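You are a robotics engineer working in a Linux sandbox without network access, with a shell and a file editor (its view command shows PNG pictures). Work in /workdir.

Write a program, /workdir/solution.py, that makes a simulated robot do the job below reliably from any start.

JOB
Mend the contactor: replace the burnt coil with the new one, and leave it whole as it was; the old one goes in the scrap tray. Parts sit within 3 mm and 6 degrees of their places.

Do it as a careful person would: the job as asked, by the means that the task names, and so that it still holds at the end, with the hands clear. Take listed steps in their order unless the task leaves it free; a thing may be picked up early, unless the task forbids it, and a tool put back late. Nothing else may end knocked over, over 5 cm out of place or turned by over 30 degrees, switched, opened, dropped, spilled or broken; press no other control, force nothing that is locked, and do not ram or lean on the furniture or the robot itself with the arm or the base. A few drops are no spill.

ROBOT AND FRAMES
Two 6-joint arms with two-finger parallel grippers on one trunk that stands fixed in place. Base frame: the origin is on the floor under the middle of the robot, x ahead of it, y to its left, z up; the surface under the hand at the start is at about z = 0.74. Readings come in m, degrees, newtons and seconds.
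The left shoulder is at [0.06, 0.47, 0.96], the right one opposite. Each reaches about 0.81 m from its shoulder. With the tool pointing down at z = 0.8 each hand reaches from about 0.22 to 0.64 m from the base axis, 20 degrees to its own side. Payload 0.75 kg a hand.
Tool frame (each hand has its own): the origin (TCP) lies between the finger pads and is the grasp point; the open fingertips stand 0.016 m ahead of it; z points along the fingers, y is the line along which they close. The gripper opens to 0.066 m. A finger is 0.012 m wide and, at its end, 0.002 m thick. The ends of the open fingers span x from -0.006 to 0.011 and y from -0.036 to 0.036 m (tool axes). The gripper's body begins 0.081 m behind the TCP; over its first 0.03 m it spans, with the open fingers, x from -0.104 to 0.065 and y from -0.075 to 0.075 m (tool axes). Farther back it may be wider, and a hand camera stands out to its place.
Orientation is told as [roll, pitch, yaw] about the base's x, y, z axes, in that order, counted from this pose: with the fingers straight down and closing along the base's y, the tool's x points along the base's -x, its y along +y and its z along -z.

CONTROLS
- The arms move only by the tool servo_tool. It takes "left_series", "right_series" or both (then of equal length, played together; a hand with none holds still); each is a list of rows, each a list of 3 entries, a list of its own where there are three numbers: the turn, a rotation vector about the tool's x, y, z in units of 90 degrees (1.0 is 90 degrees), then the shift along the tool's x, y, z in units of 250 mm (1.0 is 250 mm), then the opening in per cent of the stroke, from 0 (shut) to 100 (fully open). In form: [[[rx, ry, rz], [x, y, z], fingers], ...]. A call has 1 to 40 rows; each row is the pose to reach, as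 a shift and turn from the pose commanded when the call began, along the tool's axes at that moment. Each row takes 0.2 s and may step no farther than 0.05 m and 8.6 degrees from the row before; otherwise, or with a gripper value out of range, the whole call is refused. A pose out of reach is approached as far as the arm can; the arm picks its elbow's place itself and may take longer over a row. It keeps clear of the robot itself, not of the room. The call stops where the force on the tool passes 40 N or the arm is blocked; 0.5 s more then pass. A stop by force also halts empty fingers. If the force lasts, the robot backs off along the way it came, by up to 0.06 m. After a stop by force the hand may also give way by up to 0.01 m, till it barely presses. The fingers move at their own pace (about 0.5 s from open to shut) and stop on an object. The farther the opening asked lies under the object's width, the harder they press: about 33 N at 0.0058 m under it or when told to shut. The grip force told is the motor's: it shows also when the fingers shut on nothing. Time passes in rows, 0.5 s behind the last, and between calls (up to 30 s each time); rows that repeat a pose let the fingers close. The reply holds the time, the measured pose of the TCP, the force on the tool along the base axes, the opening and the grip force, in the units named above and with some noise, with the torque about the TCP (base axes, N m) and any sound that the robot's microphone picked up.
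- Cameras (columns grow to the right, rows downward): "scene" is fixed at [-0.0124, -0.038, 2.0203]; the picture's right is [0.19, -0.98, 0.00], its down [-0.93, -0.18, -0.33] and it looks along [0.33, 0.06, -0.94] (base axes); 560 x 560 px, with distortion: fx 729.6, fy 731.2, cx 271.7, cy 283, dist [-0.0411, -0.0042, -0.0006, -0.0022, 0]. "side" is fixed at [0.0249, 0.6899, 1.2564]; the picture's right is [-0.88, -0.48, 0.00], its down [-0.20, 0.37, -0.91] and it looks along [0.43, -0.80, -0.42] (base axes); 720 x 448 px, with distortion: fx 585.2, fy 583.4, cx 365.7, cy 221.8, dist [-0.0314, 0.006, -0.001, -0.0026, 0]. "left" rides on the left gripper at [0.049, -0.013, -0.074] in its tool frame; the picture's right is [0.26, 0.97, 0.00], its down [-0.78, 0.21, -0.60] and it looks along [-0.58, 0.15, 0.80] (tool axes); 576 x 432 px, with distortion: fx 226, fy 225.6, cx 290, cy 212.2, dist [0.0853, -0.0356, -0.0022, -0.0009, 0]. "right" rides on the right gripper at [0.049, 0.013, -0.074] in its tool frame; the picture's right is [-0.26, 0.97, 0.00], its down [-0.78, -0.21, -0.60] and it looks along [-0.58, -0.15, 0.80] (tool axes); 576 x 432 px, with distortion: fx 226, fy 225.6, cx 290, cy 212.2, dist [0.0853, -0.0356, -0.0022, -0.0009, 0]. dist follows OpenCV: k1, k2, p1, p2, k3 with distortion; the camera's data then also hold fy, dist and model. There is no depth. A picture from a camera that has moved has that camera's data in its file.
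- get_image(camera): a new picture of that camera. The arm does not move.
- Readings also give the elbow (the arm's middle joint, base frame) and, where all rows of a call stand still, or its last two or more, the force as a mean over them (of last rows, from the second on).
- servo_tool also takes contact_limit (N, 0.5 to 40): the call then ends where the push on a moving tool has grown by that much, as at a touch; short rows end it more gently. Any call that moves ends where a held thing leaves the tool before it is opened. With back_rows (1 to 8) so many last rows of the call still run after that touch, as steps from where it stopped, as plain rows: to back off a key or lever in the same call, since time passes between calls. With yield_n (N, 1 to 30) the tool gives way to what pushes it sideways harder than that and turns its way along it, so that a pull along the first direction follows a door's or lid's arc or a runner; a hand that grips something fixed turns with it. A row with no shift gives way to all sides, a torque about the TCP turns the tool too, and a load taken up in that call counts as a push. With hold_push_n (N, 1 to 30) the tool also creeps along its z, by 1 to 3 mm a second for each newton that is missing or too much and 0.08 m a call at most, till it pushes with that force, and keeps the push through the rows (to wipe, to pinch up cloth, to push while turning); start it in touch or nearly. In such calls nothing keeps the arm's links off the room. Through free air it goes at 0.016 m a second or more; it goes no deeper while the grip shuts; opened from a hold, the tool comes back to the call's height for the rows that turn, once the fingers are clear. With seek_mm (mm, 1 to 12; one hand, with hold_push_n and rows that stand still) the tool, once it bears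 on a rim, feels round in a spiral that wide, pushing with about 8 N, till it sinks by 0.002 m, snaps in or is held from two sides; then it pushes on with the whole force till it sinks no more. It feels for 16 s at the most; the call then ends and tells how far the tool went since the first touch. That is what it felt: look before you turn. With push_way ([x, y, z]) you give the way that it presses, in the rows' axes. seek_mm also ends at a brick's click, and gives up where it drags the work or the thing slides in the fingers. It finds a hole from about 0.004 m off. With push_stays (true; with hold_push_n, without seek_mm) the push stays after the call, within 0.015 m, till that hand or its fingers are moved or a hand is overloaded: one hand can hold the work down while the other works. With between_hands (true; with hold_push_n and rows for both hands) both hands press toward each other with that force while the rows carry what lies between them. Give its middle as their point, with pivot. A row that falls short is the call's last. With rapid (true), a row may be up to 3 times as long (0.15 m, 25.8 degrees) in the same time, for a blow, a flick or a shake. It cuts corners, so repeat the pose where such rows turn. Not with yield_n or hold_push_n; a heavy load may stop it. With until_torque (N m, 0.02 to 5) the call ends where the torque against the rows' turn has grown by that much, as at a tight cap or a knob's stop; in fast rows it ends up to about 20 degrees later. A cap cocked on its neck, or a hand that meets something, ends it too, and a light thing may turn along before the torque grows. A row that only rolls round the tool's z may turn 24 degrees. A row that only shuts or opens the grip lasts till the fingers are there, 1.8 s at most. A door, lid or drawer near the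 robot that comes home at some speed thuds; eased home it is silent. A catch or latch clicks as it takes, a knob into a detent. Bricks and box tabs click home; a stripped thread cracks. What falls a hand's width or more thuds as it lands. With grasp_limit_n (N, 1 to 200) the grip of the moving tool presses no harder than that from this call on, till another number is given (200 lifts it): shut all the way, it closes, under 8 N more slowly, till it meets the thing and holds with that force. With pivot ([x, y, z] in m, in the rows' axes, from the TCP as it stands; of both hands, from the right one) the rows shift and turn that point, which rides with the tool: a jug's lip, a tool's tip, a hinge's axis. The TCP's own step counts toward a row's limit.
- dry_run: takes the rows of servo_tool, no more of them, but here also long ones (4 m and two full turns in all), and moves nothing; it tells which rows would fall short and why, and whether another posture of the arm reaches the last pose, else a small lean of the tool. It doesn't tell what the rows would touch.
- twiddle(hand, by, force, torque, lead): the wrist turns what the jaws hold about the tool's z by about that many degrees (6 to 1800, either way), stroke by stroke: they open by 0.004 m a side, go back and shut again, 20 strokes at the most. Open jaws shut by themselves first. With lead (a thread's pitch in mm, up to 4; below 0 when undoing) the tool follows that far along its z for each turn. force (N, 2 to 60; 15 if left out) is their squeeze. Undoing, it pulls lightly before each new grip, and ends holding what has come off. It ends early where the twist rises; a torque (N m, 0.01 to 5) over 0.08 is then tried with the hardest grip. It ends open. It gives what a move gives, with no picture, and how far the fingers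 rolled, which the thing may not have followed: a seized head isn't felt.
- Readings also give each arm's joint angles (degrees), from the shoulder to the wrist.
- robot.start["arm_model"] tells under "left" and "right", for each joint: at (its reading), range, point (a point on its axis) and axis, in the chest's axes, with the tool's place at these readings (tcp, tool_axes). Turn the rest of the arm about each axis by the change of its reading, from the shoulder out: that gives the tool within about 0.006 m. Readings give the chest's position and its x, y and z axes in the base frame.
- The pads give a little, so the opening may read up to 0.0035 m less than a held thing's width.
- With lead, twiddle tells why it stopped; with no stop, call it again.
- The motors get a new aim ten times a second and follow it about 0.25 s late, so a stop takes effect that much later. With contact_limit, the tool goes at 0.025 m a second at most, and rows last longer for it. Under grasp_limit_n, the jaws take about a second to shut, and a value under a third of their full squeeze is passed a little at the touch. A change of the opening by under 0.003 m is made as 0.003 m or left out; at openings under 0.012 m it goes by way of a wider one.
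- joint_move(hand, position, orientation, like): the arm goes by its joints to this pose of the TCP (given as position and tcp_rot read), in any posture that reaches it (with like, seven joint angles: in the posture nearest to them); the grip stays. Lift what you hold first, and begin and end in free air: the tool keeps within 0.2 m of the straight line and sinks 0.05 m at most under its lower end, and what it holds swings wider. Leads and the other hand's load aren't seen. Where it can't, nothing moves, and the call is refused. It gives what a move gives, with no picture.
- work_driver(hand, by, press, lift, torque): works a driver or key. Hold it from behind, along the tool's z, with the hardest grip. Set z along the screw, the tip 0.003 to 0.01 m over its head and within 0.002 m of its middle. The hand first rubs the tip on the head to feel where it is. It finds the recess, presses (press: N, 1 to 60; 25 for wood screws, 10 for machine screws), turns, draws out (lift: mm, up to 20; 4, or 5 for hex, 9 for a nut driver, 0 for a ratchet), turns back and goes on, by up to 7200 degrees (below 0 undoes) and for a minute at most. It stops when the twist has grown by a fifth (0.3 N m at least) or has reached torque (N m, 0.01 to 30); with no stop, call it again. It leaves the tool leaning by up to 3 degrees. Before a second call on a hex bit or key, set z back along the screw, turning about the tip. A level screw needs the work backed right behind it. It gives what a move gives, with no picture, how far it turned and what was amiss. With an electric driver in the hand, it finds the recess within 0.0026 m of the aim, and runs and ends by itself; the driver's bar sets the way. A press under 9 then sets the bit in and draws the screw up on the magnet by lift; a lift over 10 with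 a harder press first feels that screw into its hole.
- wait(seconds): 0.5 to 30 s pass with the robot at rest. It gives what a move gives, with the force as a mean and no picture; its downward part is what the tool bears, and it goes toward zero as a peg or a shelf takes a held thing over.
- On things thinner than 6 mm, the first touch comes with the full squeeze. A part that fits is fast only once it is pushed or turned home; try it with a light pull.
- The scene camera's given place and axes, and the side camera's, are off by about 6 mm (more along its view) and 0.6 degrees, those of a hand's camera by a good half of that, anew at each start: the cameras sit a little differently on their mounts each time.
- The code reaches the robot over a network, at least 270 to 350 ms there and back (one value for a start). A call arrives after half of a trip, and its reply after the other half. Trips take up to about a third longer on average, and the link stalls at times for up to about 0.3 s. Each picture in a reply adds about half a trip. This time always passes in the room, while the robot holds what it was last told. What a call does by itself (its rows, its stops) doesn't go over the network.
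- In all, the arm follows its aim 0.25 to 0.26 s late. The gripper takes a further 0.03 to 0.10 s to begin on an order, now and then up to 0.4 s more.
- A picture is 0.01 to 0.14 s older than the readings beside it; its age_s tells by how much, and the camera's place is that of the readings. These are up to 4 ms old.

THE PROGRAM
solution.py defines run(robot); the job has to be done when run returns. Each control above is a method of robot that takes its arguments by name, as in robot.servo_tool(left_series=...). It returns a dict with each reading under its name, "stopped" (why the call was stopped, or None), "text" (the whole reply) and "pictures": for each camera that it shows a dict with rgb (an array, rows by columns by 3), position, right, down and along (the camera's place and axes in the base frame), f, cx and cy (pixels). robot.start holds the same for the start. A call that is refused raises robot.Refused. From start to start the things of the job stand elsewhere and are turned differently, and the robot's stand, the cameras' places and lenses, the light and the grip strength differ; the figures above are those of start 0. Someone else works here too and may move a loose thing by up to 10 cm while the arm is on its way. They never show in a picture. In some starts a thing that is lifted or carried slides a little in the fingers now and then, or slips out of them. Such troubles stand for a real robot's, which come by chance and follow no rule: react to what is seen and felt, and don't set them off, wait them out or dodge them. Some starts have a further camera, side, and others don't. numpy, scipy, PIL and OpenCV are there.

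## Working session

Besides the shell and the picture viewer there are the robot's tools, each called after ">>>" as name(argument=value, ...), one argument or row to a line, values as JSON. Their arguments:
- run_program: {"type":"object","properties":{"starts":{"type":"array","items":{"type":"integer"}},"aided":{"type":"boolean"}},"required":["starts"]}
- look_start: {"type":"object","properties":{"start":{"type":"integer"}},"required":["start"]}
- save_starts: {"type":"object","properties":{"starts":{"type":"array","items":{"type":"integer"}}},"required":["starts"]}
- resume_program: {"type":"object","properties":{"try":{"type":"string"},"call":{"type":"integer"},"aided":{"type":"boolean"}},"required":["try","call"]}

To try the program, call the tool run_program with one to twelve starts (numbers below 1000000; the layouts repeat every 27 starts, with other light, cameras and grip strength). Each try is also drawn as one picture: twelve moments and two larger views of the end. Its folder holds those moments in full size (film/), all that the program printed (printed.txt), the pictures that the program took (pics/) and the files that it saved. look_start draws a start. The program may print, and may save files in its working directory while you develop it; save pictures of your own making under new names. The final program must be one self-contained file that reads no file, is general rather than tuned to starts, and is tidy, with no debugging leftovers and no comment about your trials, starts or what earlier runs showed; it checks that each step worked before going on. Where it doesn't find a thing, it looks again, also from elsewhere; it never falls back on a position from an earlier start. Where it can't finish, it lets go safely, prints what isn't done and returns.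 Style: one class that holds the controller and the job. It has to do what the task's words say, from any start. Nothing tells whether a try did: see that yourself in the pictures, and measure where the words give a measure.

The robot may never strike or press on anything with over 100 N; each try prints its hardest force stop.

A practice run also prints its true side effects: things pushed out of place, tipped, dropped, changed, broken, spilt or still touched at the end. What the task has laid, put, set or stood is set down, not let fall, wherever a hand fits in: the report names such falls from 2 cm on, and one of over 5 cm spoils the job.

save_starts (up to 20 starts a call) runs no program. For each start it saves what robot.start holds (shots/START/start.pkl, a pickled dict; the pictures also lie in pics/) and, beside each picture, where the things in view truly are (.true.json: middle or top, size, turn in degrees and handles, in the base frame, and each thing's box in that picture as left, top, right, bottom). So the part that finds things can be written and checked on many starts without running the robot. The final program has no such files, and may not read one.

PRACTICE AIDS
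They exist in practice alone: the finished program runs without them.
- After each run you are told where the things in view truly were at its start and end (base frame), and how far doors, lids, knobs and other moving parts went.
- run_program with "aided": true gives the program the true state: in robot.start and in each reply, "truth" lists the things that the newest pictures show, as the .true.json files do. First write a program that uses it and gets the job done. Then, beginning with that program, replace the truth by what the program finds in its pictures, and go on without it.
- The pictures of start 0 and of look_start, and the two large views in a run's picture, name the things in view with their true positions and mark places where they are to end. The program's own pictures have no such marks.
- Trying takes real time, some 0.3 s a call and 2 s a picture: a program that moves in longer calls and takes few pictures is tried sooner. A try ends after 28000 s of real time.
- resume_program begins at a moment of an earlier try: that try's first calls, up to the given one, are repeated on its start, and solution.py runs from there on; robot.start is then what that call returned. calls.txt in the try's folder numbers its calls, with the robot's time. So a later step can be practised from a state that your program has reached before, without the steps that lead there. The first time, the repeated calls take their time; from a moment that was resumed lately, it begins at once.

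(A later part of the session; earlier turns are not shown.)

View /workdir/pics/m.png

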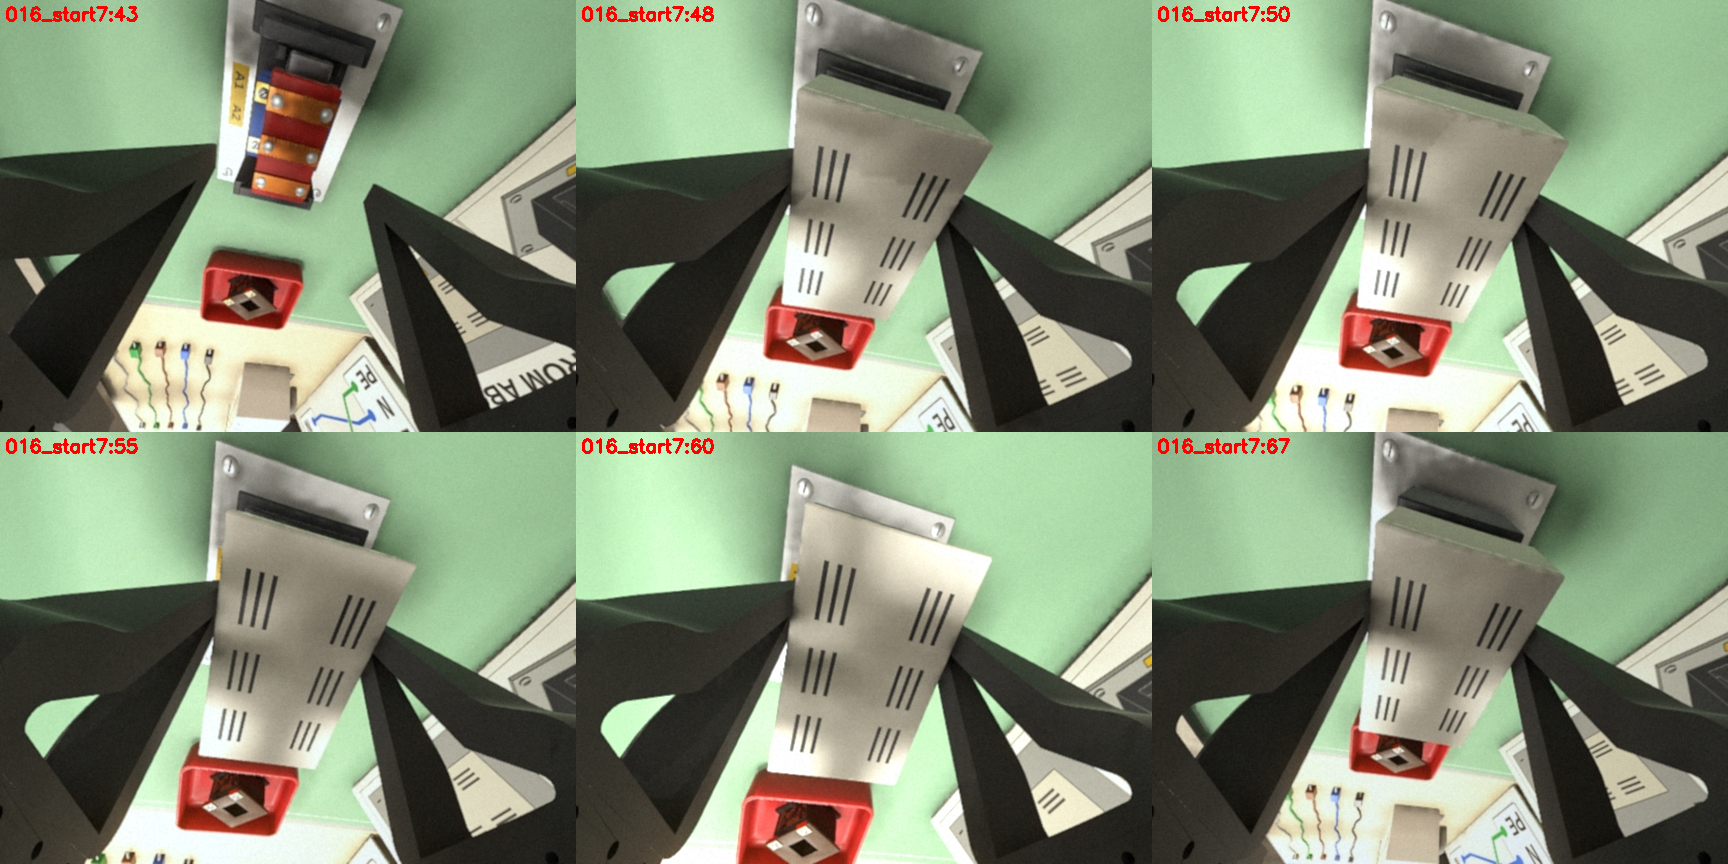

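```bash
cd /workdir && cat src/a_geometry.py src/b_vision.py
```

```text
"""Mend a contactor: open it, swap its burnt coil for the new one and close it again.

Every thing is known as a set of coloured boxes. The scene camera finds the things, and the hand
cameras fit their edges to a fraction of a millimetre for each grasp and each insertion.
Lengths are in metres and angles in radians, except in the tables of shapes (millimetres).
"""
from contextlib import suppress
from types import SimpleNamespace

import cv2
import numpy as np
from scipy.spatial.transform import Rotation

MM, DEG = 0.001, np.pi / 180
TABLE = 0.74
UP = np.array([0.0, 0.0, 1.0])


# ---------------------------------------------------------------- poses (4 x 4, or stacks of them)

def pose(rotvec=(0, 0, 0), position=(0, 0, 0)):
    rotvec, position = np.broadcast_arrays(np.array(rotvec, float), np.array(position, float))
    out = np.zeros(rotvec.shape[:-1] + (4, 4))
    turns = Rotation.from_rotvec(rotvec.reshape(-1, 3).copy()).as_matrix()
    out[..., :3, :3] = turns.reshape(rotvec.shape + (3,))
    out[..., :3, 3], out[..., 3, 3] = position, 1
    return out


def turn(axis, angle):
    return pose(np.multiply.outer(angle, np.eye(3)["xyz".index(axis)]))


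def shift(position):
    return pose(position=position)


def raised(at, height):
    return shift(np.multiply.outer(height, UP)) @ at


def about(point, rotvec):
    return pose(rotvec, point) @ shift(-np.asarray(point))


def inverse(at):
    return np.linalg.inv(at)


def apply(at, points):
    return points @ np.swapaxes(at[..., :3, :3], -1, -2) + at[..., None, :3, 3]


def rotvec_of(at):
    return Rotation.from_matrix(at[..., :3, :3]).as_rotvec()


def angle_between(a, b):
    return np.linalg.norm(rotvec_of(inverse(a) @ b), axis=-1)


def wrapped(angle):
    return (angle + np.pi) % (2 * np.pi) - np.pi


def norm(vectors):
    return np.linalg.norm(vectors, axis=-1)


# ---------------------------------------------------------------- the things

COLOURS = dict(mat=(135, 175, 135), shade=(62, 90, 62), steel=(205, 200, 200), pale=(190, 182, 168), dark=(62, 60, 60),
               iron=(105, 102, 100), red=(175, 48, 38), copper=(150, 92, 40), brass=(210, 168, 72),
               brown=(84, 58, 42), blue=(58, 105, 185), beige=(235, 212, 170),
               pink=(250, 135, 120), azure=(135, 165, 235))
TONES = {name: np.sqrt(np.array(rgb, np.float32) + 8) for name, rgb in COLOURS.items()}


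def boxes(colour, x, y, z):
    """Boxes mirrored about x = 0 and y = 0; a span is a half width, or (inner, outer)."""
    def spans(span):
        return [(-span, span)] if np.isscalar(span) else [span, (-span[1], -span[0])]
    return [(colour, sx, sy, z) for sx in spans(x) for sy in spans(y)]


def body(parts, colours, symmetry, pinch=0.0, seat=0.0, rim=0.0, rounded=np.inf):
    """A thing made of boxes, with points along its edges.

    colours are those by which it is spotted, symmetry the number of its like turns about z, pinch
    the height of the fingertips on it, seat the height of its foot in the contactor and rim the
    height at which its foot would land if it missed its guides. Corners are rounded off from
    that far out on.
    """
    spans = np.array([part[1:] for part in parts], float)
    low, high = spans[..., 0], spans[..., 1]
    paint = np.array([-1] + [list(TONES).index(part[0]) for part in parts])

    def paint_at(points):
        inside = ((points[:, None] > low) & (points[:, None] < high)).all(2)
        return paint[(inside * np.arange(1, len(parts) + 1)).max(1)]

    points, ways = [], []
    for span in spans:
        for axis in np.flatnonzero(span[:, 1] - span[:, 0] >= 3):
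            count = int((span[axis, 1] - span[axis, 0]) / 2)
            way, u, v = np.roll(np.eye(3), -axis, 0)
            along = np.outer(np.linspace(*span[axis], 2 * count + 1)[1::2], way)
            for corner in [u * i + v * j for i in u @ span for j in v @ span]:
                a, b, c, d = (paint_at(along + corner + 0.06 * (i * u + j * v))
                              for i in (-1, 1) for j in (-1, 1))
                flat = (a == b) & (c == d) | (a == c) & (b == d)
                straight = np.abs(along + corner)[:, :2].min(1) < rounded
                edge = straight & ~flat & (np.min([a, b, c, d], 0) < 0)
                points.append((along + corner)[edge])
                ways.append(np.tile(way, (edge.sum(), 1)))
    points, first = np.unique(np.vstack(points).round(1), axis=0, return_index=True)
    half = np.array([high[:, 0].max(), high[:, 1].max(), high[:, 2].max() / 2]).round() * MM
    return SimpleNamespace(low=low * MM, high=high * MM, points=points * MM,
                           tones=np.array([TONES[part[0]] for part in parts]),
                           ways=np.vstack(ways)[first], half=half, middle=half[2] * UP,
                           colours=colours, symmetry=symmetry,
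                           pinch=pinch * MM, seat=seat * MM, rim=rim * MM)


def coil(*colours):
    colour = colours[0]
    bobbin = [box for x, y, z in ((24, 23, (0.3, 2.3)), (20.6, 19.5, (2.3, 28)), (24, 23, (28, 30)))
              for box in boxes(colour, (10.5, x), y, z) + boxes(colour, 10.5, (8.5, y), z)]
    terminals = [("brass", (-24.2, -15.1), y, (30, 31.2)) for y in ((-20, -10.2), (10.2, 20))]
    return body(bobbin + terminals, colours, 1, pinch=12, seat=12, rim=46)


BODIES = {
    "base": body(boxes("steel", 50, 70, (0, 4)) + [("brass", (-44.1, -33.4), (-20, 20), (3, 4.02))]
                 + boxes("dark", 28, 50.1, (4, 12)) + boxes("dark", 28, (39, 50.1), (12, 52))
                 + boxes("dark", 23.5, (39, 45.7), (52, 57.7))
                 + boxes("dark", (11, 15.3), (32.5, 39), (12, 54))
                 + boxes("iron", 10, (29.3, 38), (12, 46.1)) + boxes("iron", 9.6, 7.5, (12, 46.1)),
                 ("steel", "pale"), 1),
    "cover": body(boxes("pale", 28, 50, (30, 33)) + boxes("pale", (24.5, 28), 50, (0, 30))
                  + boxes("pale", 24.5, (46.5, 50), (0, 30))
                  + [box for x in (12.1, 16.2, 20.2) for y in (9, (19, 37))
                     for box in boxes("dark", (x - 0.8, x + 0.8), y, (32, 33.02))],
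                  ("steel", "pale"), 2, pinch=12, seat=52, rim=58),
    "carrier": body(boxes("red", 16, 31.3, (9, 17.5)) + boxes("red", (10.8, 16), 31.3, (0, 9))
                    + [box for y in (5, (16, 25.6)) for box in boxes("red", 16, y, (17.5, 20.49))
                       + boxes("copper", 16, y, (20.49, 20.5))],
                    ("red", "copper"), 2, pinch=6, seat=53, rim=62),
    "armature": body(boxes("shade", 9.9, 37.9, (0.3, 15.69)) + boxes("iron", 9.9, 37.9, (15.69, 15.7)),
                     ("iron", "dark", "steel", "pale"), 2, pinch=6, seat=46.1, rim=58),
    "burnt coil": coil("brown"),
    "new coil": coil("blue", "azure"),
    "tray": body(boxes("red", 50, 50, (0, 4)) + boxes("red", (49.9, 50), 50, (4, 30))
                 + boxes("red", 50, (49.9, 50), (4, 30))
                 + boxes("red", (50, 54.6), 54.6, (29.9, 30)) + boxes("red", 50, (50, 54.6), (29.9, 30)),
                 ("red", "pink"), 4, rounded=44),
}
TRAY_FLOOR = 4 * MM


def corners(low, high):
    """The eight corners of each box."""
    picks = np.array([[i, j, k] for i in (0, 1) for j in (0, 1) for k in (0, 1)], bool)
    return np.where(picks, high[..., None, :], low[..., None, :])


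def hull_of(name):
    return corners(BODIES[name].middle - BODIES[name].half, BODIES[name].middle + BODIES[name].half)


def middle_of(name, at):
    return apply(at, BODIES[name].middle[None])[..., 0, :]


# ---------------------------------------------------------------- seeing

def disc(radius):
    return cv2.getStructuringElement(cv2.MORPH_ELLIPSE, (2 * radius + 1,) * 2)


def view_of(picture, camera=None):
    """A picture made ready for fitting; camera is its pose, if known better than it is given."""
    if camera is None:
        axes = np.column_stack([picture[key] for key in ("right", "down", "along")])
        camera = pose(Rotation.from_matrix(axes).as_rotvec(), picture["position"])
    rgb = np.asarray(picture["rgb"], np.float32)[..., :3]
    soft = cv2.GaussianBlur(rgb, (0, 0), 1.0) + 4
    greenness = np.log(soft[..., 1] ** 2 / (soft[..., 0] * soft[..., 2]))
    green = (greenness > 0.3) & (soft[..., 1] > np.maximum(soft[..., 0], 70))
    if green.mean() > 0.02:
        rgb = rgb * (np.array(COLOURS["mat"]) / np.median(rgb[green], 0)).astype(np.float32)
    tone = np.sqrt(rgb + 8)
    view = SimpleNamespace(camera=camera, tone=tone, free=np.ones(rgb.shape[:2], np.uint8),
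                           focal=np.array([picture["f"], picture.get("fy", picture["f"])]),
                           centre=np.array([picture["cx"], picture["cy"]]),
                           dist=np.array(picture.get("dist", np.zeros(5)), float))
    for key, blur in (("sharp", 0.7), ("blunt", 1.3)):
        smooth = cv2.GaussianBlur(tone, (0, 0), blur)
        slopes = [cv2.Sobel(smooth, -1, i, 1 - i, scale=1 / 8) for i in (1, 0)]
        steep = norm(np.dstack(slopes)) + 1e-6
        broad = cv2.morphologyEx(steep, cv2.MORPH_OPEN, disc(round(3 * blur + 0.5)))  # soft shadows
        setattr(view, key, [slope * (1 - broad / steep)[..., None] for slope in slopes])
    return view


def project(view, points):
    local = (points - view.camera[:3, 3]) @ view.camera[:3, :3]
    x, y = np.moveaxis(local[..., :2] / np.maximum(local[..., 2:], MM), -1, 0)
    k1, k2, p1, p2, k3 = view.dist
    r = np.minimum(x * x + y * y, 3.0)
    scale = 1 + r * (k1 + r * (k2 + r * k3))
    bent = np.stack([x * scale + 2 * p1 * x * y + p2 * (r + 2 * x * x),
                     y * scale + 2 * p2 * x * y + p1 * (r + 2 * y * y)], -1)
    return np.clip(bent * view.focal + view.centre, -5000, 5000)


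def ground_point(view, pixel, height):
    lens = np.array([[view.focal[0], 0, view.centre[0]], [0, view.focal[1], view.centre[1]], UP])
    flat = cv2.undistortPoints(np.array([[pixel]], float), lens, view.dist).ravel()
    ray = view.camera[:3, :3] @ np.append(flat, 1)
    return view.camera[:3, 3] + ray * (height - view.camera[2, 3]) / ray[2]


def sample(image, pixels):
    """The picture's values at a 2-D array of pixel positions; zero outside it."""
    return cv2.remap(image, pixels.astype(np.float32), None, cv2.INTER_LINEAR)


def in_sight(view, pixels):
    inside = ((pixels > 3) & (pixels < np.array(view.free.shape[::-1]) - 4)).all(-1)
    column, row = np.moveaxis((pixels * inside[..., None]).round().astype(int), -1, 0)
    return inside & (view.free[row, column] > 0)


def fill_hull(image, pixels, value):
    hull = cv2.convexHull(pixels.round().astype(np.int32))
    cv2.fillConvexPoly(image, hull, value)


def trace(eye, rays, things):
    """How far along each ray (1 is its length) the first thing lies, and that thing's tone."""
    depth, tone = np.full(len(rays), np.inf), np.tile(TONES["mat"], (len(rays), 1))
    for name, at in things.items():
        shape = BODIES[name]
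        to_middle = middle_of(name, at) - eye
        near = np.flatnonzero(norm(np.cross(rays, to_middle)) < 1.05 * norm(shape.half) * norm(rays))
        start, ways = (eye - at[:3, 3]) @ at[:3, :3], (rays[near] @ at[:3, :3])[:, None] + 1e-12
        a, b = (shape.low - start) / ways, (shape.high - start) / ways
        enter, leave = np.minimum(a, b).max(2), np.maximum(a, b).min(2)
        enter[(enter > leave) | (enter < 0)] = np.inf
        first = enter.min(1) < depth[near]
        depth[near[first]] = enter.min(1)[first]
        tone[near[first]] = shape.tones[enter.argmin(1)[first]]
    return depth, tone


def edges_at(view, points, ways, before, after):
    """Edge points in the picture, with the changes of tone that may show across each."""
    pixels = project(view, points)
    along = project(view, points + ways * MM) - pixels
    normals = along[:, ::-1] * [-1, 1] / (norm(along)[:, None] + 1e-9)
    crease = norm(after - before) < 1.5
    step = np.where(crease[:, None], 1, after - before)
    hue = step - step.mean(1, keepdims=True)  # holds under any shade or glare
    shiny = crease | (before == TONES["iron"]).all(1) | (after == TONES["iron"]).all(1)
    steps = np.stack([step, np.where(norm(hue)[:, None] > 0.8, hue, step)]
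                     + [np.where(shiny[:, None], grey, step) for grey in (-1, 1)], 2)
    return SimpleNamespace(points=points, pixels=pixels, normals=normals, crease=crease, ways=ways,
                           steps=(steps / np.linalg.norm(steps, axis=1, keepdims=True)).astype(np.float32),
                           weights=np.minimum(norm(along), 2) * np.where(crease, 0.35, 1))


def outline(view, moving, fixed):
    """The edges of the moving things that the view should show."""
    things, eye = {**fixed, **moving}, view.camera[:3, 3]
    points = np.vstack([apply(at, BODIES[name].points) for name, at in moving.items()])
    ways = np.vstack([BODIES[name].ways @ at[:3, :3].T for name, at in moving.items()])
    seen = np.flatnonzero(in_sight(view, project(view, points)))
    rays = points[seen] - eye
    clear = (1 - trace(eye, rays, things)[0]) * norm(rays) < 0.5 * MM
    seen, rays = seen[clear], rays[clear]
    across = np.cross(rays, ways[seen])
    across *= (norm(rays) / (norm(across) + 1e-9) / view.focal[0])[:, None]
    beside = rays + np.multiply.outer([-1.6, -0.3, 0.3, 1.6], across)
    tones = trace(eye, beside.reshape(-1, 3), things)[1].reshape(4, -1, 3)
    plain = (norm(tones[3] - tones[0]) < 1.5) == (norm(tones[2] - tones[1]) < 1.5)
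    return edges_at(view, points[seen[plain]], ways[seen[plain]], tones[0, plain], tones[3, plain])


def response(slopes, edges, pixels, pick=slice(None)):
    """How strongly the picture shows each edge (rows) at each of several pixels (columns)."""
    across = sum(sample(slope, pixels) * edges.normals[pick, None, i, None].astype(np.float32)
                 for i, slope in enumerate(slopes))
    return (across @ edges.steps[pick]).max(2)


def spread(at, turns, shifts):
    """Twists that tell how unsure a pose is, by the errors about and along its axes."""
    spins = at[:3, :3].T * np.array(turns)[:, None] * DEG
    slides = at[:3, :3].T * np.array(shifts)[:, None] * MM
    return np.block([[spins, np.cross(at[:3, 3], spins)], [np.zeros((3, 3)), slides]])


def twisted(twist, point):
    return shift(np.cross(twist[..., :3], point) + twist[..., 3:]) @ about(point, twist[..., :3])


def flow(view, points, twists):
    """Pixel motion of the points (n x 2 x k) for one unit of each twist."""
    speeds = np.cross(twists[:, None, :3], points) + twists[:, None, 3:]
    return np.moveaxis(project(view, points + 0.01 * speeds) - project(view, points), 0, -1) * 100


def scan(view, edges, twists, tries):
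    """Rough matches of the edges within their spread, as (evidence, amount of each twist)."""
    total = np.cumsum(edges.weights)
    pick = np.searchsorted(total, np.linspace(0, total[-1], 162)[1:-1])
    points = edges.points[pick]
    motion = flow(view, points, twists)
    drift = motion.mean(0)
    to_shift = np.linalg.pinv(drift)
    reach = np.clip(2.5 * norm(drift), 3, 50)
    axes = [np.arange(-np.ceil(r / 2), np.ceil(r / 2) + 1) * 2 for r in reach]
    shifts = np.stack(np.meshgrid(*axes), -1).reshape(-1, 2)
    slid = np.swapaxes(motion @ to_shift @ shifts.T, 1, 2)
    draws = np.random.default_rng(0).normal(size=(tries, len(twists)))
    draws[0] = 0
    matches = []
    for amounts in draws - draws @ drift.T @ to_shift.T:
        pixels = project(view, apply(twisted(amounts @ twists, points.mean(0)), points))
        shown = np.clip(response(view.blunt, edges, pixels[:, None] + slid, pick) / 0.5, 0, 1).mean(0)
        moves = amounts + shifts @ to_shift.T
        evidence = shown - 0.25 - 0.005 * (moves ** 2).sum(1)
        matches.append((evidence.max() * total[-1], moves[evidence.argmax()]))
    return matches


def refine(view, edges_for, twists, amounts, point):
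    """Pull the edges onto the picture's; edges_for gives them for a correction of the pose."""
    for radius in (5, 3, 2, 1.5):
        edges = edges_for(twisted(amounts @ twists, point))
        if len(edges.points) < 12:
            return None
        offsets = np.arange(-radius - 0.5, radius + 0.6, 0.25)
        shown = response(view.sharp, edges,
                         edges.pixels[:, None] + offsets[:, None] * edges.normals[:, None])
        shown, offsets, before, after = shown[:, 1:-1], offsets[1:-1], shown[:, :-2], shown[:, 2:]
        peaks = (shown >= before) & (shown > after)
        appeal = peaks * np.sqrt(np.clip(shown, 0, 1)) * np.exp(-(offsets / radius) ** 2)
        best = np.arange(len(shown)), appeal.argmax(1)
        gaps = offsets[best[1]]
        strength = np.clip((shown[best] - 0.08) / 0.3, 0, 1) * (appeal[best] > 0)
        motion = np.einsum("ni,nik->nk", edges.normals, flow(view, edges.points, twists))
        change = np.zeros(len(twists))
        for _ in range(8):
            trust = edges.weights * strength / (1 + ((gaps - motion @ change) * 4 / radius) ** 2)
            change = np.linalg.solve((motion.T * trust) @ motion + 3 * np.eye(len(twists)),
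                                     (motion.T * trust) @ gaps - 3 * amounts)
        amounts = amounts + change
    matched = strength * np.clip(2.5 - 2 * np.abs(gaps - motion @ change), 0, 1)
    score = np.average(matched, weights=edges.weights)
    return SimpleNamespace(correction=twisted(amounts @ twists, point), score=score,
                           size=edges.weights.sum(), surprise=norm(amounts),
                           evidence=(score - 0.4) * edges.weights.sum() - amounts @ amounts)


def best_match(view, models, twists, tries):
    """The best fit among several models, each a function that gives edges for a correction."""
    rough = []
    for index, edges_for in enumerate(models):
        edges = edges_for(np.eye(4))
        if len(edges.points) >= 12:
            rough += [(evidence, index, amounts, edges.points.mean(0))
                      for evidence, amounts in scan(view, edges, twists, tries)]
    fits = []
    for _, index, amounts, point in sorted(rough, key=lambda match: -match[0])[:3 + len(rough) // 12]:
        found = refine(view, models[index], twists, amounts, point)
        if found:
            found.index = index
            fits.append(found)
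    return max(fits, key=lambda found: found.evidence, default=None)


def fit(view, guesses, fixed, twists, tries):
    """Fit things to the view. Each guess holds the poses of things that move as one."""
    def moved(guess, correction):
        return {name: correction @ at for name, at in guess.items()}

    models = [lambda correction, guess=guess: outline(view, moved(guess, correction), fixed)
              for guess in guesses]
    found = best_match(view, models, twists, tries)
    if found:
        found.poses = moved(guesses[found.index], found.correction)
    return found


def colour_map(view):
    """The name of the nearest known colour at each pixel, whatever its shading."""
    tone = cv2.GaussianBlur(view.tone, (0, 0), 0.7)
    misses = []
    for known in TONES.values():
        shade = tone @ known / (known @ known)
        misses.append(norm(tone - shade[..., None] * known) + 4 * np.maximum(np.abs(shade - 1) - 0.1, 0))
    return np.array(list(TONES))[np.argmin(misses, 0)]


def silhouette(view, things, margin):
    mask = np.zeros(view.free.shape, np.uint8)
    for name, at in things.items():
        for box in corners(BODIES[name].low, BODIES[name].high):
            fill_hull(mask, project(view, apply(at, box)), 1)
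    return cv2.dilate(mask, np.ones((2 * margin + 1,) * 2, np.uint8)) > 0


def sightings(view, name, others, count):
    """Places on the table where the view shows the thing's colours in the midst of the mat."""
    shape, colours = BODIES[name], colour_map(view)
    like = np.isin(colours, shape.colours) & ~silhouette(view, others, 1) & (view.free > 0)
    distance = norm(ground_point(view, view.centre, TABLE) - view.camera[:3, 3])
    size = np.sqrt(shape.half[0] * shape.half[1]) * view.focal[0] / distance
    inner, outer = (cv2.GaussianBlur(like.astype(np.float32), (0, 0), k * size) for k in (0.6, 1.6))
    around = cv2.GaussianBlur(np.isin(colours, ("mat", "shade")).astype(np.float32), (0, 0), 1.6 * size)
    appeal = (inner - outer) * around
    places = []
    for _ in range(count):
        _, top, _, pixel = cv2.minMaxLoc(appeal)
        if top < 0.01:
            break
        places.append(ground_point(view, pixel, TABLE + 1.5 * shape.half[2]) * [1, 1, 0] + TABLE * UP)
        cv2.circle(appeal, pixel, int(1.5 * size), 0, -1)
    return places
```

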